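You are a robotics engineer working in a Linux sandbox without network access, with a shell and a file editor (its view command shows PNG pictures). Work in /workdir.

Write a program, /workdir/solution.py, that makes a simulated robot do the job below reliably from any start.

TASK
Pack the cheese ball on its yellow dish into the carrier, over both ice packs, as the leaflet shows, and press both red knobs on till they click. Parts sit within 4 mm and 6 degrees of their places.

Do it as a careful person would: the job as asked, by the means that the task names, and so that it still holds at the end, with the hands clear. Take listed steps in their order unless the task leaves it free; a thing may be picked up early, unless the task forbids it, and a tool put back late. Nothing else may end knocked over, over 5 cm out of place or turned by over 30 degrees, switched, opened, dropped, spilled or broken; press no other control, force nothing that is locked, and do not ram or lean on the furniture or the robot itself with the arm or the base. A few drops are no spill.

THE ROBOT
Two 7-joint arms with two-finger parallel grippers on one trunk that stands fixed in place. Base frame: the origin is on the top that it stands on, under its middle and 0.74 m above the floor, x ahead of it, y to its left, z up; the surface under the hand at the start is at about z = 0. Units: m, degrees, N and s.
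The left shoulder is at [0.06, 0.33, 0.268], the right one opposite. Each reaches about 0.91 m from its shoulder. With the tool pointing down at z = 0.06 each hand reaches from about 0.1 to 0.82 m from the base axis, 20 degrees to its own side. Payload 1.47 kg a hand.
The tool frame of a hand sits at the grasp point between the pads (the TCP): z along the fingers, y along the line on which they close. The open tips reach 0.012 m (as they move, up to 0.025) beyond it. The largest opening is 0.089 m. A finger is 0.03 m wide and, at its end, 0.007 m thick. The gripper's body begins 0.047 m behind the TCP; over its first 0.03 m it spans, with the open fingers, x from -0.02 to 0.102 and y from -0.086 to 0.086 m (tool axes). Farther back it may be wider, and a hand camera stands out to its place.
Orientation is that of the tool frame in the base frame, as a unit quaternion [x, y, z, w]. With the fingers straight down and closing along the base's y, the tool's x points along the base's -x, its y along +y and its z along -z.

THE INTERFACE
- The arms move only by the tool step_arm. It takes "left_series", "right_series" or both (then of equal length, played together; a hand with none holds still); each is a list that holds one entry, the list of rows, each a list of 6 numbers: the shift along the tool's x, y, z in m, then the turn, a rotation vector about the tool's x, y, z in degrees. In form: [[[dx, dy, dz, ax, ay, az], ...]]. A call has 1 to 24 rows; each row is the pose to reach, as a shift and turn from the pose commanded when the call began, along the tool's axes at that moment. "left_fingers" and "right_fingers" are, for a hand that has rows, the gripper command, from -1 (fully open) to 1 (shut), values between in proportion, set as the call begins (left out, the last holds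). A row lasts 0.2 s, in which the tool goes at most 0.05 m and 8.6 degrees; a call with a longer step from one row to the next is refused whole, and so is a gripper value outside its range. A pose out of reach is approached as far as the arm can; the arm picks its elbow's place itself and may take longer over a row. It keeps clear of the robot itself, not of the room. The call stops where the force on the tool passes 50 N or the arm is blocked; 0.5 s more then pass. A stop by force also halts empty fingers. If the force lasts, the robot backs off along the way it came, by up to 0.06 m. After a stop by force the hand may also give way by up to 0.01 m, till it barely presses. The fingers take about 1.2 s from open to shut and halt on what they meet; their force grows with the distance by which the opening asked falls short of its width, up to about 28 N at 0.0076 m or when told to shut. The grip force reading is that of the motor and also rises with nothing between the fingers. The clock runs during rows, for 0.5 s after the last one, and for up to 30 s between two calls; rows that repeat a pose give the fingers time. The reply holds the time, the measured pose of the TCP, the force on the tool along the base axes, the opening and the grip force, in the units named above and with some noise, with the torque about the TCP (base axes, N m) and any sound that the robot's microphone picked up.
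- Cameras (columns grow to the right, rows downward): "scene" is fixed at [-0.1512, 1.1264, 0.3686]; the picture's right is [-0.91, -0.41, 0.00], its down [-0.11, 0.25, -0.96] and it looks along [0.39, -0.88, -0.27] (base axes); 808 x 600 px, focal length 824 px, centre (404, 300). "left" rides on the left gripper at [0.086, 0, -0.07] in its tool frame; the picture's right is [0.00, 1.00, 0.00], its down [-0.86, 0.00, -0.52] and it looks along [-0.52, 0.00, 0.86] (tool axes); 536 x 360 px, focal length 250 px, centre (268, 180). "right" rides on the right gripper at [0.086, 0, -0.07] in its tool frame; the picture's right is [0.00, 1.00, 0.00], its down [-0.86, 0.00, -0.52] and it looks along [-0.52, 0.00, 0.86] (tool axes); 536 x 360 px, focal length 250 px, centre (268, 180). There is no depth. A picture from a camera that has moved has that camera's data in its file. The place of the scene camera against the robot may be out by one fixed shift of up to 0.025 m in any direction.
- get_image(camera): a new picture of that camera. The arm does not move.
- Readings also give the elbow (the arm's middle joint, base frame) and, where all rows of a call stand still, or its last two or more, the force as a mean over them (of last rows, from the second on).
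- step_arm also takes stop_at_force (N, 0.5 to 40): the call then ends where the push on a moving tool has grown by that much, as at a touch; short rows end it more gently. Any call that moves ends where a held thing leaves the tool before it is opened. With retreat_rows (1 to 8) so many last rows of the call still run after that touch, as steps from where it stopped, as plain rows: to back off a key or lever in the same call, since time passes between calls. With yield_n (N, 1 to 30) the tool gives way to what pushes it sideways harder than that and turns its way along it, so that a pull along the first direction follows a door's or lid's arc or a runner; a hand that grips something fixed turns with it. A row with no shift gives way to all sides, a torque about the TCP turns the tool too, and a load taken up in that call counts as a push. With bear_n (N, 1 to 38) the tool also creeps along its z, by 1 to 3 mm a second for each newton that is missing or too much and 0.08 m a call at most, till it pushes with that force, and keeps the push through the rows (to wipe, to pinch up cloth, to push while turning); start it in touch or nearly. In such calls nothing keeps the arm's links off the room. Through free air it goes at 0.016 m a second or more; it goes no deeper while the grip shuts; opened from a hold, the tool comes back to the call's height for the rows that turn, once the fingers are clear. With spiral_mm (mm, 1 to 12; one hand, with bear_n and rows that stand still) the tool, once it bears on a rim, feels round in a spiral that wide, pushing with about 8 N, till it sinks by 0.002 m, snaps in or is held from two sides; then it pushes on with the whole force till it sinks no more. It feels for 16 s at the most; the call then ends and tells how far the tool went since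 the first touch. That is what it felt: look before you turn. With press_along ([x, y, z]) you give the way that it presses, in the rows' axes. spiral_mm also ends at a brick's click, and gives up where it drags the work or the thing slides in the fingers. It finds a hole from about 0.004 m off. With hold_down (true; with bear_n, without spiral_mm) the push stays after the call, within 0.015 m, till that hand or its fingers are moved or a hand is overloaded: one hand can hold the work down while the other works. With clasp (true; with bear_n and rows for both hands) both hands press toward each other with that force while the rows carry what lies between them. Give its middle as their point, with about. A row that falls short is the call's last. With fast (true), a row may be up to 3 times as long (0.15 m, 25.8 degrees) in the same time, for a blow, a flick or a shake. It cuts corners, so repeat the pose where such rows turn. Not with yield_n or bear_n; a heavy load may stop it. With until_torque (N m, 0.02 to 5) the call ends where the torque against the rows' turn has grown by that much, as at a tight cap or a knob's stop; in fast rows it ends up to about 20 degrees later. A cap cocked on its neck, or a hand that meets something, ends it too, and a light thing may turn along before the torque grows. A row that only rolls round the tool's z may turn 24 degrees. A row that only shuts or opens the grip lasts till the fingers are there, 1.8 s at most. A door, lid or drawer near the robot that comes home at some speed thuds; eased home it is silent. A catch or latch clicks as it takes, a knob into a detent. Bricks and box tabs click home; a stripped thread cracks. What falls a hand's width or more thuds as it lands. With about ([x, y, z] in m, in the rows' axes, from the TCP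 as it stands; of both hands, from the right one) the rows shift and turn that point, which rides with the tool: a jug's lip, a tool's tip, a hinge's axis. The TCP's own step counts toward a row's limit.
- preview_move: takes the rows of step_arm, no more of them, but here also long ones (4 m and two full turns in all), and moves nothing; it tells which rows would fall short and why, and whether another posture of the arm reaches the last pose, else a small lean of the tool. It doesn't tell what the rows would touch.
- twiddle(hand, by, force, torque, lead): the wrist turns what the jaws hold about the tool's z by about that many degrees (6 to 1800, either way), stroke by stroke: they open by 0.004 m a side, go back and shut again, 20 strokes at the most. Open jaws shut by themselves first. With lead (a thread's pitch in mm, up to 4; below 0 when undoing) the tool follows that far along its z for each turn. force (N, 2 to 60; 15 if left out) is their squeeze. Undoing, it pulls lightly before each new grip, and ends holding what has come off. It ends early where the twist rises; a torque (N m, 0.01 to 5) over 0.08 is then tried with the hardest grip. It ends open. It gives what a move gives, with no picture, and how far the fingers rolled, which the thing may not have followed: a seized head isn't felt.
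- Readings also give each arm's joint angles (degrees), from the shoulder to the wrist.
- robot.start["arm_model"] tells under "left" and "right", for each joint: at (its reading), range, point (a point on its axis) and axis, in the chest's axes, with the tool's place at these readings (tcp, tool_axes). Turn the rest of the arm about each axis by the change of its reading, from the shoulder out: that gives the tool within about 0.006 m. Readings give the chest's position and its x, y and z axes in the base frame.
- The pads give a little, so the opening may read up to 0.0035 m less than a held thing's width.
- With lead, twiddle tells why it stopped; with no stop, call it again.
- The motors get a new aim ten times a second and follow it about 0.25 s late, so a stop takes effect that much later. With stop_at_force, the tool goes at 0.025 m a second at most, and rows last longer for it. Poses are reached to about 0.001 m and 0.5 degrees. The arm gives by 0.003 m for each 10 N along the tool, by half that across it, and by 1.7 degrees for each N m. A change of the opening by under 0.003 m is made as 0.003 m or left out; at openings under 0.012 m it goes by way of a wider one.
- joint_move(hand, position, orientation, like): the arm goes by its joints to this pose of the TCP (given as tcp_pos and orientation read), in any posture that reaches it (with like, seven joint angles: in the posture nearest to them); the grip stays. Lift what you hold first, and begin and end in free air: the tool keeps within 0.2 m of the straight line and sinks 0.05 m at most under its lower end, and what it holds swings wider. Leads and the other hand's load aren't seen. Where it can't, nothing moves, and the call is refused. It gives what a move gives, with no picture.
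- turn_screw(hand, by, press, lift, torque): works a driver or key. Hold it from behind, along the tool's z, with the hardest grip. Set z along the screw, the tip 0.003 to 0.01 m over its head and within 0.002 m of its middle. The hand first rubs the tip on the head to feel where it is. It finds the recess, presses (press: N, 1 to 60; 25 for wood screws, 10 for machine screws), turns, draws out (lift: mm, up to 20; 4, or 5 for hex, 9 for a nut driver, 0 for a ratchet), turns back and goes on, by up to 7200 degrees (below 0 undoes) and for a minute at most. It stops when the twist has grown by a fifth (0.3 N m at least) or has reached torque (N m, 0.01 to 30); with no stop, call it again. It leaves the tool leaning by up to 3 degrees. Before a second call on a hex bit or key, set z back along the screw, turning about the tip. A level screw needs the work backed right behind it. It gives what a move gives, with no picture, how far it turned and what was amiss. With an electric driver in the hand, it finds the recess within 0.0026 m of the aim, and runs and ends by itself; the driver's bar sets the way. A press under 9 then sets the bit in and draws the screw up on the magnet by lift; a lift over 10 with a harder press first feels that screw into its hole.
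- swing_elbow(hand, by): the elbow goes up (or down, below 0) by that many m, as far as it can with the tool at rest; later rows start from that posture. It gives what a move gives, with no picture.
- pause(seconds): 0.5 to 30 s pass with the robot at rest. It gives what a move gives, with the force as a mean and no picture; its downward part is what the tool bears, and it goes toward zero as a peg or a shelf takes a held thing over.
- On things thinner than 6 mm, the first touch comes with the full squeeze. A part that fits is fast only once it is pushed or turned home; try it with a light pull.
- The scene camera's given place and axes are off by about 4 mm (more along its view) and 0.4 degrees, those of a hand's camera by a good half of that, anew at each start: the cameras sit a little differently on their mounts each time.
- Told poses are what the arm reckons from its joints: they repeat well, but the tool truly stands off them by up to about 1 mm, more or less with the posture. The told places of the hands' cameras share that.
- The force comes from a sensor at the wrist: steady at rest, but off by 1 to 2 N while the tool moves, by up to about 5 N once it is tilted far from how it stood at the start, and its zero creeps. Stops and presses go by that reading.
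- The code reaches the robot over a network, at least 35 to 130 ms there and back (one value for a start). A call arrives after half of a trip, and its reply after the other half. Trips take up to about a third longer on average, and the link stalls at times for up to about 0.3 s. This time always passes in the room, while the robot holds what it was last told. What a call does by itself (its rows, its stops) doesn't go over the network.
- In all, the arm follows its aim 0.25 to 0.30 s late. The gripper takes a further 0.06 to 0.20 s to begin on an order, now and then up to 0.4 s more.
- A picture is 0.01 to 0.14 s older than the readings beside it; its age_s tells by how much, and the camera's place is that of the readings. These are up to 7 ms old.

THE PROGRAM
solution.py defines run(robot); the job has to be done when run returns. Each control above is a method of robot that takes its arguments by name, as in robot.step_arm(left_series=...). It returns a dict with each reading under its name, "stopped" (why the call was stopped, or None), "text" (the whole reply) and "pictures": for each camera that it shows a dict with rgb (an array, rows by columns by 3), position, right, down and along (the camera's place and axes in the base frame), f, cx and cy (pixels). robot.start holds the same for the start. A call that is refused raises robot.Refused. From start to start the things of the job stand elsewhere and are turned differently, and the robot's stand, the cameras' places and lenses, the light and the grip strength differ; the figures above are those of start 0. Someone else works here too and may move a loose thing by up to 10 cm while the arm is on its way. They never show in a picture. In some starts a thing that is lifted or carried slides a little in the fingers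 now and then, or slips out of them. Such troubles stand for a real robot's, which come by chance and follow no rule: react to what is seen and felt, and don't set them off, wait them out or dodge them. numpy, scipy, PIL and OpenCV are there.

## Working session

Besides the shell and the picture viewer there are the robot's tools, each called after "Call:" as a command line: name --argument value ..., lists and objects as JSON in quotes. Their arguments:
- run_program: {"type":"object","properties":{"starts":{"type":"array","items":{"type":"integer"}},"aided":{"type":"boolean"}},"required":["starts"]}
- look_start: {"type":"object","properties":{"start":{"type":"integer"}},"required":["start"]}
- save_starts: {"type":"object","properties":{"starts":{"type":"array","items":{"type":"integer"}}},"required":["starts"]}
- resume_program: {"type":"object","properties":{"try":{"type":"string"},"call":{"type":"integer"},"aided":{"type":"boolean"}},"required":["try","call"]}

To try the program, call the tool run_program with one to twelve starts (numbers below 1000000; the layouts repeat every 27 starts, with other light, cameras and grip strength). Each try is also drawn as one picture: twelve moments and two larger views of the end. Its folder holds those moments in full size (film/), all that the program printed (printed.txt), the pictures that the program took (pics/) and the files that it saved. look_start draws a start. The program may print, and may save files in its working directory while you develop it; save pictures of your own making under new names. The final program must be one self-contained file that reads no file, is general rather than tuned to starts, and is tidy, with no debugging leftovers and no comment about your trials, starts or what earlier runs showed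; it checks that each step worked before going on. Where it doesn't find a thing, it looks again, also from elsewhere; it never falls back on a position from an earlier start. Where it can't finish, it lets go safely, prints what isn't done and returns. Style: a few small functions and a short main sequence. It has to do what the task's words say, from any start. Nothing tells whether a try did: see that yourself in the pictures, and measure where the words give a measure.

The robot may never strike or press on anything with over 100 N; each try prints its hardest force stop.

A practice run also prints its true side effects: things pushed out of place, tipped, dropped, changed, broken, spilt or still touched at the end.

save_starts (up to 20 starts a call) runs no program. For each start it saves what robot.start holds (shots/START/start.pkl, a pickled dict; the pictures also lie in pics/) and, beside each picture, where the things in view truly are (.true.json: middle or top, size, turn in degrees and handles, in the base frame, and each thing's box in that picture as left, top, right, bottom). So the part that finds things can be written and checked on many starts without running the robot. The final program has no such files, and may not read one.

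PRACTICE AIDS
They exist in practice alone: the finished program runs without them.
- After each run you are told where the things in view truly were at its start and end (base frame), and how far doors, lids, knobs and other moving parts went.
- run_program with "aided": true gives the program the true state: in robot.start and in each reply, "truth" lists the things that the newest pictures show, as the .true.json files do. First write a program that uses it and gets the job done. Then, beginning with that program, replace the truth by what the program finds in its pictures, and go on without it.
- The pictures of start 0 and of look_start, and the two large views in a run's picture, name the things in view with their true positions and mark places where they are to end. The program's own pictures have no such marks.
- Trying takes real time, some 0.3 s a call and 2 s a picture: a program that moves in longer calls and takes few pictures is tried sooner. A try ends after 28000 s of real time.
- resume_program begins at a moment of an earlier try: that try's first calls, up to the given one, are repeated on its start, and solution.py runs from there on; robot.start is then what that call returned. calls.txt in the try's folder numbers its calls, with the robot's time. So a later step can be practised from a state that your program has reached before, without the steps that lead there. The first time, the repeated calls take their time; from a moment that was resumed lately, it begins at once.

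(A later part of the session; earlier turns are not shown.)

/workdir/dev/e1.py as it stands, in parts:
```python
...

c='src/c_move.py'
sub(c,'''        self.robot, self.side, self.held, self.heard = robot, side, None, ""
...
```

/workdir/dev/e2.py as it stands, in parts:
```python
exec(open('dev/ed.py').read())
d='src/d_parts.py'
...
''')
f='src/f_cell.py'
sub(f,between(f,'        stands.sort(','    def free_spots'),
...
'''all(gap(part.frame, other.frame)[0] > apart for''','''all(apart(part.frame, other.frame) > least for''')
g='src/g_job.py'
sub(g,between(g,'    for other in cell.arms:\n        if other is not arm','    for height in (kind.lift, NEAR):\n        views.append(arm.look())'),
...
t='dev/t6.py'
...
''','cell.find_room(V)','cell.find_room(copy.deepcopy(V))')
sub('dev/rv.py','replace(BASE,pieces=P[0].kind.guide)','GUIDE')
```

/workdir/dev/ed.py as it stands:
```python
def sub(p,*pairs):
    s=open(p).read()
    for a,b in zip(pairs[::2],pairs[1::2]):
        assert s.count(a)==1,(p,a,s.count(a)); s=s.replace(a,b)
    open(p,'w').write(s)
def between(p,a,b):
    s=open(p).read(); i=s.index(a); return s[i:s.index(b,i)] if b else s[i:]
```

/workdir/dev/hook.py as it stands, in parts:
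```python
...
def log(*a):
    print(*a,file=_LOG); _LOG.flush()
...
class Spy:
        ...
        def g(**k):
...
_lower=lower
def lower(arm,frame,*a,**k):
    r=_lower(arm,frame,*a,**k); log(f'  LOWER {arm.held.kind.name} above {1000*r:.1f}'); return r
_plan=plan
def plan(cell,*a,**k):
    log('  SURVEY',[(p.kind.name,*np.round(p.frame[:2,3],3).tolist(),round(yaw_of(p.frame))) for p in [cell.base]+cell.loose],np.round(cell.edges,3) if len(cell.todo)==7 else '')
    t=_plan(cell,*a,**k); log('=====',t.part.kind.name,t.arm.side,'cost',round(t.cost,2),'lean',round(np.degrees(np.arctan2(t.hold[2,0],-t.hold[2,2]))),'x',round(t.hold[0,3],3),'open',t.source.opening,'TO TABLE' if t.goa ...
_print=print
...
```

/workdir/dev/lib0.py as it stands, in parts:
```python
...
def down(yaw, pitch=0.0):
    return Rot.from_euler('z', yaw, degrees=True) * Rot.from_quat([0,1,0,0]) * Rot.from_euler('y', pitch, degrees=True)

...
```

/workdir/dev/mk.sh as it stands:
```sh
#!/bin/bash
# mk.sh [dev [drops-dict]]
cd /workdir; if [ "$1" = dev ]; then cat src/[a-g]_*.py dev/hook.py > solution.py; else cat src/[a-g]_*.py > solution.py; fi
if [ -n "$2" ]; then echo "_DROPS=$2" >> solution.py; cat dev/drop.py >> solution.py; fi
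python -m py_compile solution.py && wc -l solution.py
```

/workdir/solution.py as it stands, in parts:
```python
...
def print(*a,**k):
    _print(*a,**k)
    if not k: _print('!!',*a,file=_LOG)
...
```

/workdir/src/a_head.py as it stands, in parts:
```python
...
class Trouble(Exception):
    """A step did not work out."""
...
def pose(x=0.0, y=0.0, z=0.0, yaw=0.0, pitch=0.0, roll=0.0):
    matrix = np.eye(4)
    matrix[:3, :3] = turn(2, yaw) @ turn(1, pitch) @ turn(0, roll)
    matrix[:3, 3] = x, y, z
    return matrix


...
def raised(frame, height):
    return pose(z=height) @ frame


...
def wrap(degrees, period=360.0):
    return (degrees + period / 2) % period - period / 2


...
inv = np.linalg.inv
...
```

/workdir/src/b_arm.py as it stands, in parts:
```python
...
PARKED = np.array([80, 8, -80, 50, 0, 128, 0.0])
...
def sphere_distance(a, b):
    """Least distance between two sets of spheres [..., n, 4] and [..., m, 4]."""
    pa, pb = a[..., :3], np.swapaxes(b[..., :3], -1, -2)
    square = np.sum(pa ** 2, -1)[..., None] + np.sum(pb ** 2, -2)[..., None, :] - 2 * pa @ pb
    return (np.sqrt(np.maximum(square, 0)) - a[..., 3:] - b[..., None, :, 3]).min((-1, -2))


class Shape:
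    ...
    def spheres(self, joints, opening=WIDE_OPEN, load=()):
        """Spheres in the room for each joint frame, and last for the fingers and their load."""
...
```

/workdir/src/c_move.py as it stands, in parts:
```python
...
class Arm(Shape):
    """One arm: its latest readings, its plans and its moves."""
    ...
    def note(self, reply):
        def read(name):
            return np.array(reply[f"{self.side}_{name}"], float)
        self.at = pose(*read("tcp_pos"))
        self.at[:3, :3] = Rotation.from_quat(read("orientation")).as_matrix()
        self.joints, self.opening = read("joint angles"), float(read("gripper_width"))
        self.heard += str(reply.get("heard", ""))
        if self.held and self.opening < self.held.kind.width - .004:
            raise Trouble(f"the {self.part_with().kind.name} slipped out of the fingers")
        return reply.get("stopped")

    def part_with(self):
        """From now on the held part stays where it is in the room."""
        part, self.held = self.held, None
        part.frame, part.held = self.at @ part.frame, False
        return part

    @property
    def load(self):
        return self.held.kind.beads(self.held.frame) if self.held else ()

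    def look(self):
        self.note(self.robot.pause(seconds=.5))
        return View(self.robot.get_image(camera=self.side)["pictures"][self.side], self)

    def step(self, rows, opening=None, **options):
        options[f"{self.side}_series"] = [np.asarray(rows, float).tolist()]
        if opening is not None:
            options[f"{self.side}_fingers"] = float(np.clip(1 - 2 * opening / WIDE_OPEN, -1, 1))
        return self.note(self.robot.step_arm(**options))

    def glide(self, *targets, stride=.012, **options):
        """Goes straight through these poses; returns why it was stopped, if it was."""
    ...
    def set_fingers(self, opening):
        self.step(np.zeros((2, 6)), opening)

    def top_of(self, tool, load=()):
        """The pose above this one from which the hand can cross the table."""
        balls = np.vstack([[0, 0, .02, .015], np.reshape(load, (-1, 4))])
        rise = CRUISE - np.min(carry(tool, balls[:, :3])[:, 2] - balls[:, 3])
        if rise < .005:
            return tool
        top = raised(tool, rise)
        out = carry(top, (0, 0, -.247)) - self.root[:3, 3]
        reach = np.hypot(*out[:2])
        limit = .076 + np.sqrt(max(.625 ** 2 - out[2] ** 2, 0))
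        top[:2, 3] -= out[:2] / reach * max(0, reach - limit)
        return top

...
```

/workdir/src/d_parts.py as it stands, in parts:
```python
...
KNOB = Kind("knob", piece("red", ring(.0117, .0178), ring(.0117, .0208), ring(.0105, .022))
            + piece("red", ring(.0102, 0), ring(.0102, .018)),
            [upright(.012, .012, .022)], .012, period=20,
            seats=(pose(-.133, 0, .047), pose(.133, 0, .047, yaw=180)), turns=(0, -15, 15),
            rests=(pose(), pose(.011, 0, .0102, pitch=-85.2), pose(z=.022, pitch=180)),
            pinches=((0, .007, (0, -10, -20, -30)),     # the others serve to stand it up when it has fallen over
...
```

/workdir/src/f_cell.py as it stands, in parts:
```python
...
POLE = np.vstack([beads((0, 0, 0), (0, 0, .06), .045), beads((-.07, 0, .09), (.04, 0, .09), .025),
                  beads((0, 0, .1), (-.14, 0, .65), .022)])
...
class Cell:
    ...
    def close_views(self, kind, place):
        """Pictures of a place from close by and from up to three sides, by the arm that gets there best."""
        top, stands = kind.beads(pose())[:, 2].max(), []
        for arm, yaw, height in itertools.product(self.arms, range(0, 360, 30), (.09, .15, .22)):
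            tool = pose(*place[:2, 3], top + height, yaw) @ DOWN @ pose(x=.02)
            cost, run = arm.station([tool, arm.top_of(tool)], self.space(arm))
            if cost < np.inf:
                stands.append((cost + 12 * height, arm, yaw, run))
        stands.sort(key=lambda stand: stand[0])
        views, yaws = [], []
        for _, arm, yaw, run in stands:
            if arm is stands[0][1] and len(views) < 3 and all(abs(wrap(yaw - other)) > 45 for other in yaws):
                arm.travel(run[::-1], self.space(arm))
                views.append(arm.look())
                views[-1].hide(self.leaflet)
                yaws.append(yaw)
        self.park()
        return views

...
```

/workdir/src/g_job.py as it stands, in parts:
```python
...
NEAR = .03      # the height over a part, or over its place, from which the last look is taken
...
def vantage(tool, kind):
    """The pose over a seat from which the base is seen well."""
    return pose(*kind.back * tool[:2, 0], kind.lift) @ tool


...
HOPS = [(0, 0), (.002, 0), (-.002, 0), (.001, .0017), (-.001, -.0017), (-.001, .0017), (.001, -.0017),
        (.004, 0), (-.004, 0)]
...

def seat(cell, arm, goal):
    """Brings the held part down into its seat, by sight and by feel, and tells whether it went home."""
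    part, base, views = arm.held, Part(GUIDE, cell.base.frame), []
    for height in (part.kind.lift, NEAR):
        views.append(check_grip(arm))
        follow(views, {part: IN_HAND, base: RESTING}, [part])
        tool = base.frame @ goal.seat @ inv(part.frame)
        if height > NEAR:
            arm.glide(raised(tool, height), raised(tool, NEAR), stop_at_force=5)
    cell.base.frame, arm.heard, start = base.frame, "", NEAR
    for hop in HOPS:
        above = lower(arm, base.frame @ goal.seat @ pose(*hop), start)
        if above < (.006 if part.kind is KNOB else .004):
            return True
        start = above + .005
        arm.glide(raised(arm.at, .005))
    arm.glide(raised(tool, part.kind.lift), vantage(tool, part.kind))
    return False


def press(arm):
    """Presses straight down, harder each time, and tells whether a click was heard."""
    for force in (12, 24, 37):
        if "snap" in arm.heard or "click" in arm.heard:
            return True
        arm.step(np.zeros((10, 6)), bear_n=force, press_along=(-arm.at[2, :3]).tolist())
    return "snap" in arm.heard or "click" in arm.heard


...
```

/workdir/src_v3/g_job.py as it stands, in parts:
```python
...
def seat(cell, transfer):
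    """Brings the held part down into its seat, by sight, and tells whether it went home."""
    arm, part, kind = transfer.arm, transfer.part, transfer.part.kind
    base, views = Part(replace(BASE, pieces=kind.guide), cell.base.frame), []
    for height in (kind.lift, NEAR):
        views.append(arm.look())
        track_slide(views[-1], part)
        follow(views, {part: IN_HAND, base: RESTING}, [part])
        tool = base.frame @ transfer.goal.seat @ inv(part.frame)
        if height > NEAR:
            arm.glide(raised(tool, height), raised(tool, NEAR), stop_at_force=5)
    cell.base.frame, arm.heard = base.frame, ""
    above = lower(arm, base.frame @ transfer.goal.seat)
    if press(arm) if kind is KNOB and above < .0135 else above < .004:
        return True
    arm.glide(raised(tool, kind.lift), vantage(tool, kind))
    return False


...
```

```bash
cd /workdir; grep -E "!!|=====|IDENT|LOWER|SLID|REFUSED" runs/014_start117/log.txt | cut -c1-150 | head -70; grep -B4 -A3 "right arm was stopped" runs/014_start117/log.txt | cut -c1-230
```

```text
===== ice pack right cost 0.14 lean 0 x -0.0 open 0.075 
!! Trying again: the ice pack slipped out of the fingers.
!! Trying again: the right arm was stopped (right hand): the held thing left the tool; the commanded pose is now the measured one.
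  IDENT ice pack [11, 12, 13] [([0.164, 0.142, -0.0], False, 'err [ 0.2 -0.7 -0.1] yaw 0.4 tilt 0.0/0')]
  IDENT ice pack [14, 15, 16] [([0.213, 0.379, 0.0], False, 'err [-0.  -0.1  0. ] yaw 0.2 tilt 0.0/0')]
===== ice pack right cost 0.14 lean 0 x -0.0 open 0.075 
  LOWER ice pack above -0.9
139 joint_move REFUSED it found no way there; nothing moved {'hand': 'right', 'position': [0.19211357724089345, 0.32844589031142496, 0.210000000000000
141 joint_move REFUSED it found no way there; nothing moved {'hand': 'right', 'position': [0.19211357724089345, 0.32844589031142496, 0.210000000000000
143 joint_move REFUSED it found no way there; nothing moved {'hand': 'right', 'position': [0.19211357724089345, 0.32844589031142496, 0.210000000000000
!! Trying again: the right arm refused a move: it found no way there; nothing moved.
167 joint_move REFUSED it found no way there; nothing moved {'hand': 'right', 'position': [0.19201359879279423, 0.32846596986376936, 0.210000000000000
169 joint_move REFUSED it found no way there; nothing moved {'hand': 'right', 'position': [0.19201359879279423, 0.32846596986376936, 0.210000000000000
171 joint_move REFUSED it found no way there; nothing moved {'hand': 'right', 'position': [0.19201359879279423, 0.32846596986376936, 0.210000000000000
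!! Trying again: the right arm refused a move: it found no way there; nothing moved.
211 joint_move REFUSED it found no way there; nothing moved {'hand': 'right', 'position': [0.19350306759684402, 0.32816519130479854, 0.210000000000000
213 joint_move REFUSED it found no way there; nothing moved {'hand': 'right', 'position': [0.19350306759684402, 0.32816519130479854, 0.210000000000000
215 joint_move REFUSED it found no way there; nothing moved {'hand': 'right', 'position': [0.19350306759684402, 0.32816519130479854, 0.210000000000000
!! Trying again: the right arm refused a move: it found no way there; nothing moved.
  IDENT ice pack [47, 48, 49] [([0.213, 0.379, 0.0], False, 'err [-0.4  0.3  0. ] yaw 0.1 tilt 0.0/0')]
===== ice pack right cost 1.62 lean 10 x 0.004 open 0.075 
  LOWER ice pack above -0.1
===== shelf right cost 0.04 lean 0 x -0.087 open 0.035 
  SLID shelf 2.2mm 0.2deg shot 64 TRUE [-1.8  1.8 -0.6] after err [ 0.5  0.4 -1.3] yaw 0.0 tilt 0.4/0
  SLID shelf 2.2mm 0.2deg shot 65 TRUE [-1.8  1.8 -0.6] after err [ 0.5  0.4 -1.3] yaw 0.0 tilt 0.4/0
  SLID shelf 2.4mm 0.2deg shot 66  [-1.6  1.8 -0.2] after err [ 0.6  0.4 -0.6] yaw 0.1 tilt 0.3/0
  LOWER shelf above -0.4
===== dish right cost 0.62 lean -10 x -0.069 open 0.035 
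  LOWER dish above -0.6
===== dome left cost 0.03 lean 10 x 0.004 open 0.045 
  SLID dome 2.4mm 0.7deg shot 88  [-1.  -0.5 -0.3] after err [-0.4  1.2 -0.6] yaw 0.0 tilt 0.5/0
  LOWER dome above 16.8
  LOWER dome above -0.4
===== knob left cost 0.71 lean -10 x -0.004 open 0.05 
  LOWER knob above 11.3
  LOWER knob above 12.6
  LOWER knob above 12.1
  LOWER knob above 12.3
  LOWER knob above 12.4
  LOWER knob above 12.4
  LOWER knob above 11.1
  LOWER knob above 13.9
  LOWER knob above 14.0
  LOWER knob above 11.2
  LOWER knob above 11.7
  LOWER knob above 12.3
  LOWER knob above 11.6
  LOWER knob above 10.9
  LOWER knob above 13.3
  LOWER knob above 11.4
  LOWER knob above 13.9
  LOWER knob above 14.2
!! Trying again: the knob does not go home.
===== knob left cost 0.04 lean -10 x -0.005 open 0.0 TO TABLE
  LOWER knob above -0.3
  IDENT knob [107, 108, 109] [([0.279, -0.06, 0.0], False, 'err [0.2 0.6 0. ] yaw 0.0 tilt 0.0/0')]
  IDENT knob [110, 111, 112] [([0.297, -0.371, -0.0], False, 'err [-1.1 -0.6 -0. ] yaw 0.0 tilt 0.0/0')]
===== knob left cost 0.69 lean -10 x -0.004 open 0.05 
  LOWER knob above 1.5
  IDENT knob [123, 124, 125] [([0.297, -0.371, -0.0], False, 'err [-1.4 -0.7 -0. ] yaw 0.0 tilt 0.0/0')]
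===== knob left cost 0.74 lean -10 x -0.004 open 0.05 
  LOWER knob above 2.3
!! The carrier is packed; both knobs have clicked.
31 40.2 join r [0.1606, 0.1507, 0.2104] q [68, 5, 11, 114, -1, 61, 33] 3.8 de 1 F [-0.5, 0.1, 0.3]  ['heard: thud', 'stopped (right hand): the held thing left the tool; the commanded pose is now the measured one']
!! Trying again: the ice pack slipped out of the fingers.
32 40.8 join r [0.1611, 0.1506, 0.2104] q [68, 5, 11, 114, -1, 61, 33] 45.4 de 31 F [-0.4, 0.1, 0.3]  ['stopped (right hand): the held thing left the tool; the commanded pose is now the measured one']
33 41.6 join r [0.1598, 0.1502, 0.2102] q [68, 5, 11, 114, -1, 61, 33] 0.1 de 1 F [-0.4, -0.1, 0.2]  
!! Trying again: the right arm was stopped (right hand): the held thing left the tool; the commanded pose is now the measured one.
34 43.3 join r [0.4315, -0.0168, 0.398] q [74, 6, -35, 82, 0, 94, 16] 0.6 de 0 F [-0.3, 0.2, 0.1]  
35 45.0 join r [0.4173, -0.2863, 0.5853] q [78, 6, -75, 50, -2, 128, 2] 4.6 de 6 F [-0.2, 0.4, 0.1]  
36 46.2 join l [0.5033, 0.2791, 0.6315] q [73, 7, -71, 49, -2, 107, 1] 8.8 de 5 F [0.0, 0.6, -0.4]  
```

```bash
cd /workdir && awk '/===== knob left cost 0.71/{f=1} f' runs/014_start117/log.txt | grep -v " join " | head -42 | sed -e "s/the commanded pose is now the measured one//; s/'stop_at_force': 5//" | cut -c1-190; echo ...; awk '/===== knob left cost 0.69/{f=1} f' runs/014_start117/log.txt | grep -v " join " | head -26 | tail -16 | cut -c1-170
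```

```text
===== knob left cost 0.71 lean -10 x -0.004 open 0.05 
447 592.2 step l [0.4174, 0.2853, 0.5843] F [0.3, 0.2, 1.2] M [-0.04, 0.05, 0.01] w 0.05 0.0 {'left_fingers': -0.124} 
452 get_image left shot 94
  FIT38 knob share 0.95 moved [-2.9  1.5  0. ] [ 0.  0. -0.] err [-0.6 -0.3  0. ] yaw 0.0 tilt 0.0/0
453 600.4 step l [0.254, -0.2932, 0.0638] F [0.4, 0.3, 1.0] M [-0.02, 0.07, 0.0] w 0.05 0.1  
455 get_image left shot 95
  FIT39 knob share 0.96 moved [-0.3 -0.2  0. ] [ 0. -0. -0.] err [-0.6  0.1  0. ] yaw 0.0 tilt 0.0/0
  FIT40 knob share 0.95 moved [-0.4  0.1  0. ] [ 0. -0.  0.] err [-0.4  0.4  0.1] yaw 0.0 tilt 0.0/0
456 603.7 step l [0.2556, -0.2927, 0.0338] F [0.2, 0.4, 0.8] M [-0.04, 0.04, 0.02] w 0.05 0.1 {'stop_at_force': 8} 
457 605.5 step l [0.2556, -0.2927, 0.0339] F [-0.1, 0.8, 1.0] M [-0.09, -0.01, 0.02] w 0.0236 27.8 {'left_fingers': 1.0} 
459 get_image left shot 96
460 609.2 step l [0.2556, -0.2925, 0.0945] F [0.2, -0.1, 1.0] M [0.03, 0.04, 0.0] w 0.0236 28.2  
466 get_image left shot 97
468 get_image left shot 98
  FIT41 knob held share 1.00 moved [0.1 0.  0.1] [ 0. -0. -0.] err [0.3 0.9 0.5] yaw 0.0 tilt 0.1/0
  FIT41 base share 0.69 moved [ 0.3  0.2 -0. ] [-0.  0.  0.] err [-0.3  0.7 -0.5] yaw 0.2 tilt 0.0/0
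469 619.7 step l [0.3903, 0.3197, 0.1106] F [-0.2, 0.7, 1.2] M [-0.07, 0.0, 0.01] w 0.0236 28.1 {} 
471 get_image left shot 99
  FIT42 knob held share 1.00 moved [0.3 0.  0.2] [ 0. -0.  0.] err [-0.3  0.8 -0.1] yaw 0.0 tilt 0.1/0
  FIT42 base share 0.74 moved [-0.   0.2 -0. ] [-0.   0.  -0.2] err [-0.5  0.7 -0.5] yaw 0.1 tilt 0.0/0
  FIT43 knob held share 1.00 moved [0.1 0.  0.1] [ 0. -0.  0.] err [-0.3  0.7  0. ] yaw 0.0 tilt 0.1/0
  FIT43 base share 0.71 moved [-0.1 -0.  -0. ] [-0.  0.  0.] err [-0.5  0.5 -0.5] yaw 0.1 tilt 0.0/0
472 624.1 step l [0.3915, 0.3187, 0.0921] F [-0.1, 1.1, 1.3] M [-0.08, 0.1, 0.0] w 0.0236 27.7 {} ['stopped in row 13 (left hand): the force on the tool changed by as much as was asked; the 
  LOWER knob above 11.3
473 625.9 step l [0.3911, 0.3197, 0.0967] F [0.1, 0.5, 0.9] M [-0.05, 0.03, 0.0] w 0.0236 28.5  
474 627.9 step l [0.3911, 0.3173, 0.0934] F [0.4, 0.0, 1.4] M [0.07, 0.04, 0.0] w 0.0236 27.7 {} ['stopped in row 7 (left hand): the force on the tool changed by as much as was asked; the co
  LOWER knob above 12.6
475 628.8 step l [0.3912, 0.3174, 0.0984] F [-0.2, -0.1, 0.9] M [0.04, -0.01, 0.0] w 0.0236 27.3  
476 631.1 step l [0.3908, 0.3206, 0.0929] F [-0.3, -0.3, 1.5] M [-0.06, 0.0, 0.0] w 0.0236 27.7 {} ['stopped in row 9 (left hand): the force on the tool changed by as much as was asked; the 
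  LOWER knob above 12.1
477 632.1 step l [0.3905, 0.3212, 0.0976] F [-0.2, 0.5, 0.8] M [-0.05, -0.01, 0.0] w 0.0236 27.8  
478 634.2 step l [0.3928, 0.3189, 0.0931] F [-0.3, 0.5, 0.9] M [-0.02, 0.04, 0.01] w 0.0236 28.2 {} ['stopped in row 7 (left hand): the force on the tool changed by as much as was asked; the
  LOWER knob above 12.3
479 635.1 step l [0.3928, 0.3184, 0.0984] F [0.3, 0.6, 1.2] M [-0.06, 0.06, -0.01] w 0.0236 27.5  
480 637.1 step l [0.3899, 0.3205, 0.0932] F [0.3, 0.3, 0.9] M [-0.1, 0.05, 0.0] w 0.0236 27.6 {} ['stopped in row 7 (left hand): the force on the tool changed by as much as was asked; the co
  LOWER knob above 12.4
481 638.1 step l [0.3896, 0.3206, 0.0984] F [0.1, 0.5, 0.4] M [-0.05, 0.03, 0.0] w 0.0236 28.0  
482 640.1 step l [0.3922, 0.3208, 0.0932] F [-0.1, 0.3, 1.3] M [-0.04, 0.05, 0.0] w 0.0236 27.9 {} ['stopped in row 7 (left hand): the force on the tool changed by as much as was asked; the 
  LOWER knob above 12.4
483 641.0 step l [0.3923, 0.3211, 0.0981] F [0.0, 0.9, 0.7] M [-0.12, 0.02, 0.0] w 0.0236 28.1  
484 643.3 step l [0.3905, 0.3185, 0.0919] F [0.5, 1.1, 0.4] M [-0.01, 0.02, 0.0] w 0.0236 27.8 {} ['stopped in row 9 (left hand): the force on the tool changed by as much as was asked; the c
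  LOWER knob above 11.1
...
595 get_image left shot 115
596 807.0 step l [0.2831, -0.0632, 0.0942] F [-0.5, 0.3, 1.1] M [-0.04, -0.1, 0.01] w 0.0236 27.4  
601 get_image left shot 116
603 get_image left shot 117
  FIT50 knob held share 1.00 moved [0.1 0.  0.1] [ 0. -0.  0.] err [-0.   0.3  0.4] yaw 0.0 tilt 0.1/0
  FIT50 base share 0.68 moved [ 0.2  0.2 -0. ] [-0.   0.  -0.1] err [-0.3  0.6 -0.5] yaw 0.3 tilt 0.0/0
604 815.9 step l [0.3897, 0.3187, 0.111] F [0.1, 0.9, 1.6] M [-0.08, 0.04, 0.0] w 0.0236 27.4 {'stop_at_force': 5} 
606 get_image left shot 118
  FIT51 knob held share 1.00 moved [ 0.  -0.   0.1] [-0. -0. -0.] err [0.1 0.4 0.2] yaw 0.0 tilt 0.1/0
  FIT51 base share 0.76 moved [-0.1 -0.1  0. ] [-0.   0.  -0.1] err [-0.2  0.5 -0.5] yaw 0.3 tilt 0.0/0
  FIT52 knob held share 1.00 moved [0.1 0.  0.1] [ 0. -0.  0.] err [0.1 0.3 0.3] yaw 0.0 tilt 0.1/0
  FIT52 base share 0.70 moved [-0.   0.1 -0. ] [-0.  0. -0.] err [-0.3  0.5 -0.5] yaw 0.3 tilt 0.0/0
607 821.2 step l [0.39, 0.3188, 0.0824] F [-0.5, 0.3, 2.1] M [0.01, -0.04, 0.0] w 0.0236 27.7 {'stop_at_force': 5} ['stopped in row 18 (left hand): the force on the tool 
  LOWER knob above 1.5
608 823.8 step l [0.3904, 0.3185, 0.0822] F [-3.2, -0.2, 11.1] M [-0.01, 0.02, -0.01] w 0.0236 27.8 {'bear_n': 12} 
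609 826.4 step l [0.3904, 0.3187, 0.0813] F [-9.0, -0.7, 24.0] M [-0.03, 0.12, -0.04] w 0.0236 27.5 {'bear_n': 24} ['heard: snap']
```

```bash
cd /workdir && grep -h "LOWER knob" runs/01[0-4]*/log.txt | awk '{printf "%s ", $4}'; echo; for f in runs/01[0-3]*/log.txt; do grep -B1 -A3 -E "LOWER knob above (9|1[0-3])\." $f | grep -E "LOWER|bear_n|stopped in row" | sed -E "s/ M \[[^]]*\]//; s/\['stopped in row.*//; s/\{'stop_at_force': 5\}//; s/ step . / /" | awk -v f=${f:5:12} '{print f, $0}' | cut -c1-125; done | head -60; grep -l spiral runs/*/solution.py | head
```

```text
0.4 12.2 11.5 10.4 1.9 12.7 12.2 11.6 -0.9 10.5 8.4 -0.1 22.4 19.7 22.4 9.6 19.6 19.4 19.6 20.0 19.9 20.1 6.0 18.1 17.7 17.5 17.6 18.0 18.2 6.3 11.3 1.8 11.3 11.0 31.2 27.6 14.9 50.2 45.8 44.2 -0.3 0.7 -0.1 1.5 1.2 12.2 9.5 -0.5 11.0 13.7 12.4 0.1 12.9 14.7 14.6 3.0 13.8 13.2 2.1 13.8 13.6 0.2 12.9 13.8 13.8 2.4 11.2 17.7 18.4 1.9 21.2 20.9 20.9 8.7 17.9 20.3 5.7 13.3 12.8 12.0 -0.2 12.3 3.9 57.1 46.0 2.7 18.4 4.6 11.8 10.5 -1.8 13.9 12.9 1.1 13.4 12.2 2.8 13.7 14.8 1.1 14.0 13.7 -0.4 11.8 -0.1 12.2 1.5 2.8 1.7 11.3 12.6 12.1 12.3 12.4 12.4 11.1 13.9 14.0 11.2 11.7 12.3 11.6 10.9 13.3 11.4 13.9 14.2 -0.3 1.5 2.3 1.7 11.5 1.8 13.0 14.3 2.6 1.8 
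012_start0/l 250 355.2 [0.2047, 0.1603, 0.0951] F [-1.1, -0.5, 0.3] w 0.0238 28.1  
012_start0/l   LOWER knob above 12.2
012_start0/l 255 362.0 [0.2048, 0.1605, 0.0947] F [-1.0, -0.4, 0.2] w 0.0238 28.0  
012_start0/l   LOWER knob above 11.5
012_start0/l 260 369.1 [0.2039, 0.1609, 0.0939] F [-1.2, -0.7, 0.3] w 0.0238 27.8  
012_start0/l   LOWER knob above 10.4
012_start0/l 261 371.7 [0.2036, 0.1615, 0.0931] F [-2.8, -3.7, 11.6] w 0.0238 28.3 {'bear_n': 12} 
012_start0/l 262 374.2 [0.2042, 0.1617, 0.0818] F [-2.9, -6.1, 17.0] w 0.0238 28.3 {'bear_n': 24} ['heard: snap']
012_start11/ 253 372.1 [0.2279, -0.2108, 0.0917] F [0.0, 0.3, -0.2] w 0.0235 27.8  
012_start11/   LOWER knob above 12.7
012_start11/ 258 379.3 [0.2274, -0.2106, 0.0914] F [-0.1, 0.1, -0.2] w 0.0235 28.2  
012_start11/   LOWER knob above 12.2
012_start11/ 263 386.3 [0.227, -0.2107, 0.0909] F [0.0, 0.0, -0.2] w 0.0235 27.5  
012_start11/   LOWER knob above 11.6
012_start11/ 322 473.4 [0.2255, -0.2118, 0.0923] F [-1.6, -0.8, 0.7] w 0.0235 27.5  
012_start11/   LOWER knob above 10.5
012_start11/ 323 476.0 [0.2257, -0.2123, 0.0819] F [-3.7, 3.2, 11.2] w 0.0235 28.1 {'bear_n': 12} 
012_start11/ 324 478.6 [0.226, -0.2139, 0.0806] F [-4.3, 7.1, 24.1] w 0.0235 27.4 {'bear_n': 24} ['heard: snap']
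012_start2/l 293 441.6 [0.2855, 0.0603, 0.0376] F [0.0, 0.9, 1.2] w 0.0236 28.1  
012_start2/l   LOWER knob above 9.6
012_start4/l 192 285.6 [0.3729, 0.133, 0.0924] F [1.6, 0.3, -0.5] w 0.0237 27.5  
012_start4/l   LOWER knob above 11.3
012_start4/l 235 348.6 [0.1411, -0.0121, 0.0932] F [-0.9, -0.2, -0.8] w 0.0237 27.4  
012_start4/l   LOWER knob above 11.3
012_start4/l 240 355.7 [0.1412, -0.012, 0.0932] F [-1.1, -0.3, -0.4] w 0.0237 27.5  
012_start4/l   LOWER knob above 11.0
012_start4/l 241 358.3 [0.1405, -0.0116, 0.0819] F [-2.6, -2.8, 11.3] w 0.0237 27.9 {'bear_n': 12} 
012_start4/l 242 360.9 [0.14, -0.0112, 0.0801] F [-6.7, -9.3, 24.3] w 0.0237 28.1 {'bear_n': 24} ['heard: snap']
013_start119 251 357.2 [0.2269, -0.2117, 0.091] F [-0.1, 0.1, 0.7] w 0.0237 27.7  
013_start119   LOWER knob above 12.2
013_start119 252 359.8 [0.2284, -0.2113, 0.0905] F [-1.9, -3.8, 11.3] w 0.0237 27.9 {'bear_n': 12} 
013_start119 253 362.4 [0.2285, -0.2111, 0.084] F [-8.3, -5.4, 25.0] w 0.0237 27.7 {'bear_n': 24} 
013_start119 254 365.0 [0.2294, -0.211, 0.0825] F [-9.3, -6.3, 34.6] w 0.0231 27.8 {'bear_n': 37} 
013_start119 259 372.9 [0.2272, -0.2095, 0.0885] F [0.3, -0.1, 1.0] w 0.0231 28.2  
013_start119   LOWER knob above 9.5
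013_start119 260 375.5 [0.2285, -0.2098, 0.0871] F [0.9, -4.2, 11.9] w 0.0231 27.2 {'bear_n': 12} 
013_start119 261 378.1 [0.2315, -0.2078, 0.0809] F [1.2, -2.3, 24.0] w 0.0237 28.0 {'bear_n': 24} 
013_start119 262 380.6 [0.2325, -0.2073, 0.0785] F [-3.0, -5.6, 37.3] w 0.0231 28.0 {'bear_n': 37} 
013_start119 303 443.6 [0.2147, -0.2117, 0.0928] F [-0.5, 0.0, 0.6] w 0.0237 27.9  
013_start119   LOWER knob above 11.0
013_start119 304 446.2 [0.2146, -0.211, 0.0844] F [-1.4, -1.8, 0.2] w 0.0237 27.7 {'bear_n': 12} 
013_start119 305 448.8 [0.2143, -0.2138, 0.0803] F [-5.4, 8.3, 23.2] w 0.0237 28.0 {'bear_n': 24} ['heard: snap']
013_start120 248 369.2 [0.3806, 0.1901, 0.0947] F [0.3, 0.6, -0.1] w 0.0236 28.1  
013_start120   LOWER knob above 13.7
013_start120 253 376.6 [0.3803, 0.1906, 0.0936] F [0.7, 0.2, -0.3] w 0.0236 28.0  
013_start120   LOWER knob above 12.4
013_start120 254 379.3 [0.3811, 0.1898, 0.0879] F [-2.5, 1.2, 10.0] w 0.0236 28.0 {'bear_n': 12} 
013_start120 255 381.9 [0.3816, 0.1898, 0.0879] F [-9.4, 3.3, 25.0] w 0.0236 27.4 {'bear_n': 24} 
013_start120 256 384.6 [0.3843, 0.1894, 0.0812] F [-9.8, 3.5, 34.1] w 0.0236 28.1 {'bear_n': 37} 
013_start120 296 452.8 [0.3763, 0.19, 0.0941] F [-0.4, 0.3, -0.1] w 0.0236 27.4  
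013_start120   LOWER knob above 12.9
013_start120 297 455.5 [0.3767, 0.1899, 0.0861] F [-3.4, 1.8, 12.0] w 0.0236 28.1 {'bear_n': 12} 
013_start120 298 458.1 [0.3771, 0.1899, 0.086] F [-7.8, 5.7, 22.2] w 0.0236 27.8 {'bear_n': 24} 
013_start120 299 460.8 [0.3801, 0.1897, 0.0743] F [-9.4, 5.1, 36.6] w 0.0236 28.2 {'bear_n': 37} ['heard: snap']
013_start121 332 491.0 [0.1884, -0.1478, 0.0952] F [0.0, 0.1, 0.0] w 0.0236 27.9  
013_start121   LOWER knob above 13.8
013_start121 337 498.3 [0.1881, -0.1475, 0.0948] F [0.2, -0.4, -0.4] w 0.0236 28.2  
013_start121   LOWER knob above 13.2
013_start121 338 501.0 [0.1884, -0.1489, 0.0949] F [-1.2, 5.3, 12.5] w 0.0236 28.0 {'bear_n': 12} 
013_start121 339 503.6 [0.1911, -0.1499, 0.087] F [1.2, 9.3, 24.3] w 0.0236 27.9 {'bear_n': 24} 
```

```bash
cd /workdir && cat > dev/exp_knob.py <<'E'
import numpy as np
from scipy.spatial.transform import Rotation as R
def run(robot):
    st={'r':robot.step_arm(left_series=[[[0]*6]])}
    P=lambda:np.array(st['r']['left_tcp_pos']); M=lambda:R.from_quat(st['r']['left_orientation']).as_matrix()
    M0=M()
    def go(p,n=3,**k):
        row=np.r_[M().T@(np.array(p)-P()),R.from_matrix(M().T@M0).as_rotvec(degrees=True)]
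        st['r']=robot.step_arm(left_series=[[*np.linspace(0*row,row,n+1)[1:].tolist(),row.tolist()]],**k)
    def tr():
        T=robot.get_image(camera='left')['truth']
        return [(t['name'][-4:],np.round(1000*(np.array(t['centre'])-(P() if 'knob' in t['name'] else 0)),1).tolist(),t.get('tilt')) for t in T if t['name'] in('carrier base','locking knob') and t['centre'][1]>0]
    c=np.array([.3905,.3188,.0808]); print(tr())
    for name,k in (('yield',dict(bear_n=8,yield_n=1)),('bear',dict(bear_n=10)),('spiral',dict(bear_n=9,spiral_mm=4))):
        for o in ((0,0),(1.3,0),(-1.3,0),(0,1.3),(0,-1.3),(2.5,0),(0,-2.5),(-2,2)):
            p=c+np.r_[o,0]/1000; go(p+[0,0,.019]); go(p-[0,0,.005],12,stop_at_force=5); a=P()-c; t=st['r']['clock']; s=''
            if a[2]>.005:
                st['r']=robot.step_arm(left_series=[np.zeros((10,6)).tolist()],press_along=(-M()[2]).tolist(),**k)
                s=f"-> {np.round(1000*(P()-c),1)} F {st['r']['left_wrist_force']} turn {np.degrees(R.from_matrix(M().T@M0).magnitude()):.1f} {st['r']['clock']-t:.0f}s {st['r'].get('heard','')} {(st['r']['stopped'] or '')[:60]}"
            print(name,o,np.round(1000*a,1),s)
            go([*P()[:2],c[2]+.019])
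        go(c+[0,0,.03]); print(tr())
E
cp dev/exp_knob.py solution.py; grep -n "^47[01]" runs/014_start117/calls.txt | cut -c1-100
```

```text
470:470 635.1 s step_arm
471:471 637.1 s step_arm
```

Call:
resume_program --try "014_start117" --call 470 --aided true

```text
start 117: the program ran to its end; ended at 852 s after 103 calls; force stops 0; side effects: keep knob1 is still touched; picture: runs/015_start117/film.png
truly, at the start (base frame, m): carrier base middle [0.4, 0.181, 0.031], turned -87.0 degrees; ice pack middle [0.16, 0.153, 0.011], turned 46.0 degrees; ice pack middle [0.213, 0.379, 0.011], turned -104.0 degrees; carrier shelf middle [0.519, -0.244, 0.018], turned -158.0 degrees; cheese ball dish middle [0.219, -0.086, 0.047], turned -142.0 degrees; carrier dome middle [0.368, 0.513, 0.068], turned 86.0 degrees; locking knob middle [0.298, -0.37, 0.011], turned 163.0 degrees; locking knob middle [0.253, -0.297, 0.011], turned 13.0 degrees; leaflet middle [0.632, 0.11, 0.133], turned -95.0 degrees
truly, at the end (base frame, m): carrier base middle [0.397, 0.18, 0.031], turned -85.0 degrees; ice pack middle [0.436, 0.183, 0.016], turned -85.0 degrees; ice pack middle [0.358, 0.177, 0.016], turned -85.0 degrees; carrier shelf middle [0.396, 0.181, 0.048], turned 94.0 degrees; cheese ball dish middle [0.397, 0.18, 0.081], turned 94.0 degrees; carrier dome middle [0.397, 0.181, 0.11], turned -85.0 degrees; locking knob middle [0.298, -0.37, 0.011], turned 163.0 degrees; locking knob middle [0.39, 0.313, 0.088], turned 47.0 degrees; leaflet middle [0.632, 0.11, 0.133], turned -95.0 degrees
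truly, parts that move: microwave time dial turns from 0 (shut) to 330 (open) degrees: 0 at the start, 0 to 0 on the way, 0 at the end
> [-0.5 -0.1  3.3] F [0.4, 0.5, 1.0] turn 0.4 2s  
yield (-1.3, 0) [-1.1 -0.1  1.7] 
yield (0, 1.3) [ 0.   0.8 12.2] -> [-1.7 -0.1  5.5] F [0.5, 0.5, 0.9] turn 0.1 3s  
yield (0, -1.3) [-0.8 -0.6 11.6] -> [-1.9 -0.3  2.6] F [0.9, 0.8, 0.6] turn 0.2 3s  
yield (2.5, 0) [ 1.8 -0.5 14.1] -> [-0.9 -0.6 12. ] F [-1.5, 0.6, 8.1] turn 0.4 3s  
yield (0, -2.5) [-0.2 -2.9 13.9] -> [-0.2 -1.5 12.3] F [-0.8, 1.2, 8.4] turn 0.3 3s  
yield (-2, 2) [-1.5  1.2 12.4] -> [-2.3  0.1  8.7] F [3.0, 0.2, 1.9] turn 0.4 3s  
[('base', [397.0, 181.0, 31.0], 0), ('knob', [-0.1, -4.8, -22.7], 1)]
bear (0, 0) [ 0.7  0.6 14.3] -> [ 1.3  0.6 14.5] F [-2.3, 0.1, 10.2] turn 0.1 3s  
bear (1.3, 0) [ 1.3 -0.4 14.2] -> [ 2.3 -0.3 14.1] F [-2.2, 0.6, 10.4] turn 0.5 2s  
bear (-1.3, 0) [-1.8  0.1 12.2] -> [-1.5  0.5 12.2] F [-3.4, 0.4, 9.0] turn 0.7 3s  
bear (0, 1.3) [ 0.   0.4 13.6] -> [ 0.2  0.7 13.7] F [-3.3, -2.8, 8.7] turn 0.3 3s  
bear (0, -1.3) [-0.6 -0.7 13.4] -> [-0.2 -0.6 13.4] F [-5.0, 0.1, 11.4] turn 0.2 3s  
bear (2.5, 0) [ 2.9 -0.5 14. ] -> [ 3.3 -0.4 14. ] F [-1.9, 0.3, 10.1] turn 0.2 3s  
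bear (0, -2.5) [ 0.5 -2.3 14. ] -> [ 1.3 -2.4 14.1] F [-2.2, 0.5, 10.1] turn 0.3 3s  
bear (-2, 2) [-2.5  1.9 12.2] -> [-1.9  1.8 11.9] F [-3.0, -2.7, 9.0] turn 0.4 3s  
[('base', [398.0, 182.0, 31.0], 0), ('knob', [0.5, -5.4, -22.3], 1)]
spiral (0, 0) [-0.7  0.5 12. ] -> [-2.3  0.2  1.5] F [-0.5, 0.1, 3.1] turn 0.6 3s  stopped in row 10 (left hand): it sank and bears again, or i
spiral (1.3, 0) [ 0.6 -0.2 13.4] -> [ 1.1 -0.9  1.6] F [0.2, 0.5, 3.2] turn 1.0 6s  stopped in row 10 (left hand): it sank and bears again, or i
spiral (-1.3, 0) [-0.9 -0.5 11.5] -> [ 0.1 -0.4  0.9] F [2.4, 3.5, 7.5] turn 1.4 18s  
spiral (0, 1.3) [ 0.1  1.5 14. ] -> [-3.7 -0.1  1.5] F [0.1, 0.5, 2.1] turn 0.4 6s  stopped in row 10 (left hand): it sank and bears again, or i
spiral (0, -1.3) [ 0.  -1.4 13.8] -> [-4.2 -0.5  0.9] F [-0.2, 0.3, 2.1] turn 0.7 5s  stopped in row 10 (left hand): it sank and bears again, or i
spiral (2.5, 0) [ 2.9 -0.3 13.5] -> [-3.7  0.3  1.7] F [-0.4, 0.2, 1.9] turn 0.5 8s  stopped in row 10 (left hand): it sank and bears again, or i
spiral (0, -2.5) [ 0.4 -2.1 13.4] -> [-3.9  0.2  1.2] F [-0.9, 0.5, 3.0] turn 0.2 6s  stopped in row 10 (left hand): it sank and bears again, or i
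spiral (-2, 2) [-2.4  1.8 11.5] -> [-4.4  0.9  2.8] F [0.2, 0.3, 1.5] turn 0.9 4s  stopped in row 10 (left hand): it sank and bears again, or i
[('base', [397.0, 180.0, 31.0], 0), ('knob', [0.0, -6.2, -22.4], 6)]
```

```bash
cd /workdir && cat > dev/tmp.py <<'E'
exec(open('dev/rv.py').read())
import re,glob
class R: start=pickle.load(open('shots/0/start.pkl','rb'))
A={s[0]:Arm(R,s) for s in('left','right')}
ok=[];no=set()
def d(s,q,last):
    a,o=A[s],A['l' if s=='r' else 'r']; g=a.spheres(np.array(q,float)[None],.089); og=o.spheres(last[o.side[0]])
    D=np.array([[sphere_distance(x,y)[0] for y in og] for x in g[1:]]); i,j=np.unravel_index(D.argmin(),D.shape)
    return int(1000*D.min()),int(i+1),int(j),int(1000*sphere_distance(np.concatenate(g[1:],1),POLE)[0])
for f in sorted(glob.glob('runs/01[0-4]*/log.txt')):
    last={}
    for l in open(f):
        m=re.match(r'\d+ [\d.]+ join (\w) .* q (\[[^\]]*\])',l)
        if m:
            last[m[1]]=np.array(eval(m[2]),float)
            if len(last)==2 and abs(last[m[1]]-PARKED).max()>30: ok.append(d(m[1],last[m[1]],last))
        if 'REFUSED' in l:
            k=eval(l[l.index('{'):]); no.add((f[5:17],d(k['hand'][0],k['like'],last),tuple(np.round(k['position'],2).tolist()),tuple(np.round(k['like']).astype(int).tolist())))
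print(sorted(ok)[:25]); print(sorted(o[3] for o in ok)[:15]); print(*sorted(no),sep='\n')
E
python dev/tmp.py
```

```text
[(13, 6, 0, 163), (14, 6, 0, 105), (15, 6, 0, 180), (16, 6, 0, 103), (16, 6, 0, 163), (16, 6, 0, 186), (22, 6, 0, 162), (23, 5, 2, 160), (23, 5, 7, 176), (23, 5, 7, 177), (23, 6, 0, 159), (23, 6, 0, 161), (23, 6, 0, 179), (24, 6, 0, 186), (25, 6, 0, 155), (25, 6, 0, 159), (26, 6, 0, 160), (26, 6, 0, 164), (27, 5, 2, 175), (27, 6, 0, 133), (27, 6, 0, 159), (28, 5, 2, 144), (28, 5, 2, 162), (28, 5, 2, 163), (28, 5, 7, 177)]
[27, 28, 34, 47, 53, 53, 55, 61, 61, 62, 62, 67, 67, 67, 69]
('013_start117', (19, 6, 0, 161), (0.21, 0.37, 0.21), (63, 49, 30, 55, -24, 71, 10))
('013_start117', (20, 6, 0, 159), (0.21, 0.37, 0.21), (71, 47, 14, 56, -11, 69, 5))
('013_start117', (20, 6, 0, 161), (0.21, 0.37, 0.21), (62, 49, 32, 55, -26, 71, 10))
('013_start117', (20, 6, 0, 161), (0.21, 0.37, 0.21), (62, 50, 32, 55, -26, 71, 10))
('013_start117', (20, 6, 0, 161), (0.21, 0.37, 0.21), (63, 49, 29, 55, -24, 71, 10))
('013_start117', (20, 6, 0, 162), (0.21, 0.37, 0.21), (64, 49, 27, 55, -22, 70, 10))
('013_start117', (21, 6, 0, 161), (0.21, 0.37, 0.21), (63, 49, 29, 55, -23, 71, 10))
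('013_start119', (366, 5, 6, 277), (0.49, -0.17, 0.21), (-69, 22, 96, 120, -24, 64, 30))
('013_start125', (64, 5, 6, 192), (0.24, -0.01, 0.44), (89, 30, -60, 55, 25, 150, -3))
('014_start117', (11, 6, 0, 159), (0.19, 0.33, 0.21), (54, 56, 56, 52, -43, 89, -145))
('014_start117', (11, 6, 0, 164), (0.19, 0.33, 0.21), (68, 47, 21, 54, -15, 82, -155))
('014_start117', (12, 6, 0, 164), (0.19, 0.33, 0.21), (68, 47, 21, 54, -16, 82, -155))
```

```bash
cd /workdir && cat > dev/e3.py <<'E'
exec(open('dev/ed.py').read())
sub('src/c_move.py','''            raise Trouble(f"the {self.part_with().kind.name} slipped out of the fingers")
''','''            raise Trouble(f"the {self.let_go().kind.name} slipped out of the fingers")
''',between('src/c_move.py','    def part_with','    @property'),'''    def let_go(self):
        """Opens the fingers; the part that they held is taken to stay where it is."""
        part, self.held = self.held, None
        part.frame, part.held = self.at @ part.frame, False
        self.set_fingers(part.kind.width + part.kind.slack)
        return part

''','''    def top_of(''','''    def bear(self, force, rows=10, **options):
        """Presses straight down with this force."""
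        self.step(np.zeros((rows, 6)), bear_n=force, press_along=(-self.at[2, :3]).tolist(), **options)

    def top_of(''')
sub('src/f_cell.py','''        for _, arm, yaw, run in stands:
            if arm is stands[0][1] and len(views) < 3 and all(abs(wrap(yaw - other)) > 45 for other in yaws):
''','''        for cost, arm, yaw, run in stands:
            if len(views) == 3 or cost > stands[0][0] + 1.8:
                break
            if arm is stands[0][1] and all(abs(wrap(yaw - other)) > 45 for other in yaws):
''','cost + 12 * height','cost + 9 * height')
g='src/g_job.py'
sub(g,between(g,'def lower(','def seat('),'''def height_over(arm, frame):
    return (arm.at @ arm.held.frame - frame)[2, 3]


def lower(arm, frame, start=NEAR):
    """Lowers the held part to this frame till it touches."""
    tool = frame @ inv(arm.held.frame)
    arm.glide(raised(tool, start), raised(tool, -.01), stride=.002, stop_at_force=5)


def sink(arm, frame):
    """Lowers the held part into its seat, trying a little to each side if it does not go down."""
    start = NEAR
    for hop in HOPS:
        lower(arm, frame @ pose(*hop), start)
        if height_over(arm, frame) < .004:
            return True
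        start = height_over(arm, frame) + .005
        arm.glide(raised(arm.at, .005))
    return False


def thread(arm, frame):
    """Lowers the held knob onto its pin, feeling for the pin if it does not go on at once."""
    lower(arm, frame)
    for way in (dict(yield_n=1), dict(spiral_mm=4)):
        if height_over(arm, frame) > .006:
            arm.bear(8, 15, **way)
    return height_over(arm, frame) < .006


def release(arm):
    kind = arm.let_go().kind
    arm.glide(raised(arm.at, kind.lift), vantage(arm.at, kind), stride=.008)


''',between(g,'    cell.base.frame, arm.heard, start','    arm.glide(raised(tool, part.kind.lift), vantage'),
'''    cell.base.frame, arm.heard = base.frame, ""
    if (thread if part.kind is KNOB else sink)(arm, base.frame @ goal.seat):
        return True
''','''    arm.glide(raised(tool, part.kind.lift), vantage(tool, part.kind))
''','''    arm.glide(raised(arm.at, .02), raised(tool, part.kind.lift), vantage(tool, part.kind))
''','''        arm.step(np.zeros((10, 6)), bear_n=force, press_along=(-arm.at[2, :3]).tolist())
''','''        arm.bear(force)
''')
h='dev/hook.py'
sub(h,between(h,'def lower(arm,frame','_plan=plan'),'''def lower(arm,frame,*a,**k):
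    _lower(arm,frame,*a,**k); log(f'  LOWER {arm.held.kind.name} above {1000*height_over(arm,frame):.1f}')
_thread=thread
def thread(arm,frame):
    r=_thread(arm,frame); log(f'  THREAD above {1000*height_over(arm,frame):.1f}',np.round(1000*(arm.at@arm.held.frame-frame)[:2,3],1)); return r
''')
E
python dev/e3.py; bash dev/mk.sh dev "{'ice pack':2,'shelf':1,'dish':1,'dome':1,'knob':3}"
```

```text
1477 solution.py
```

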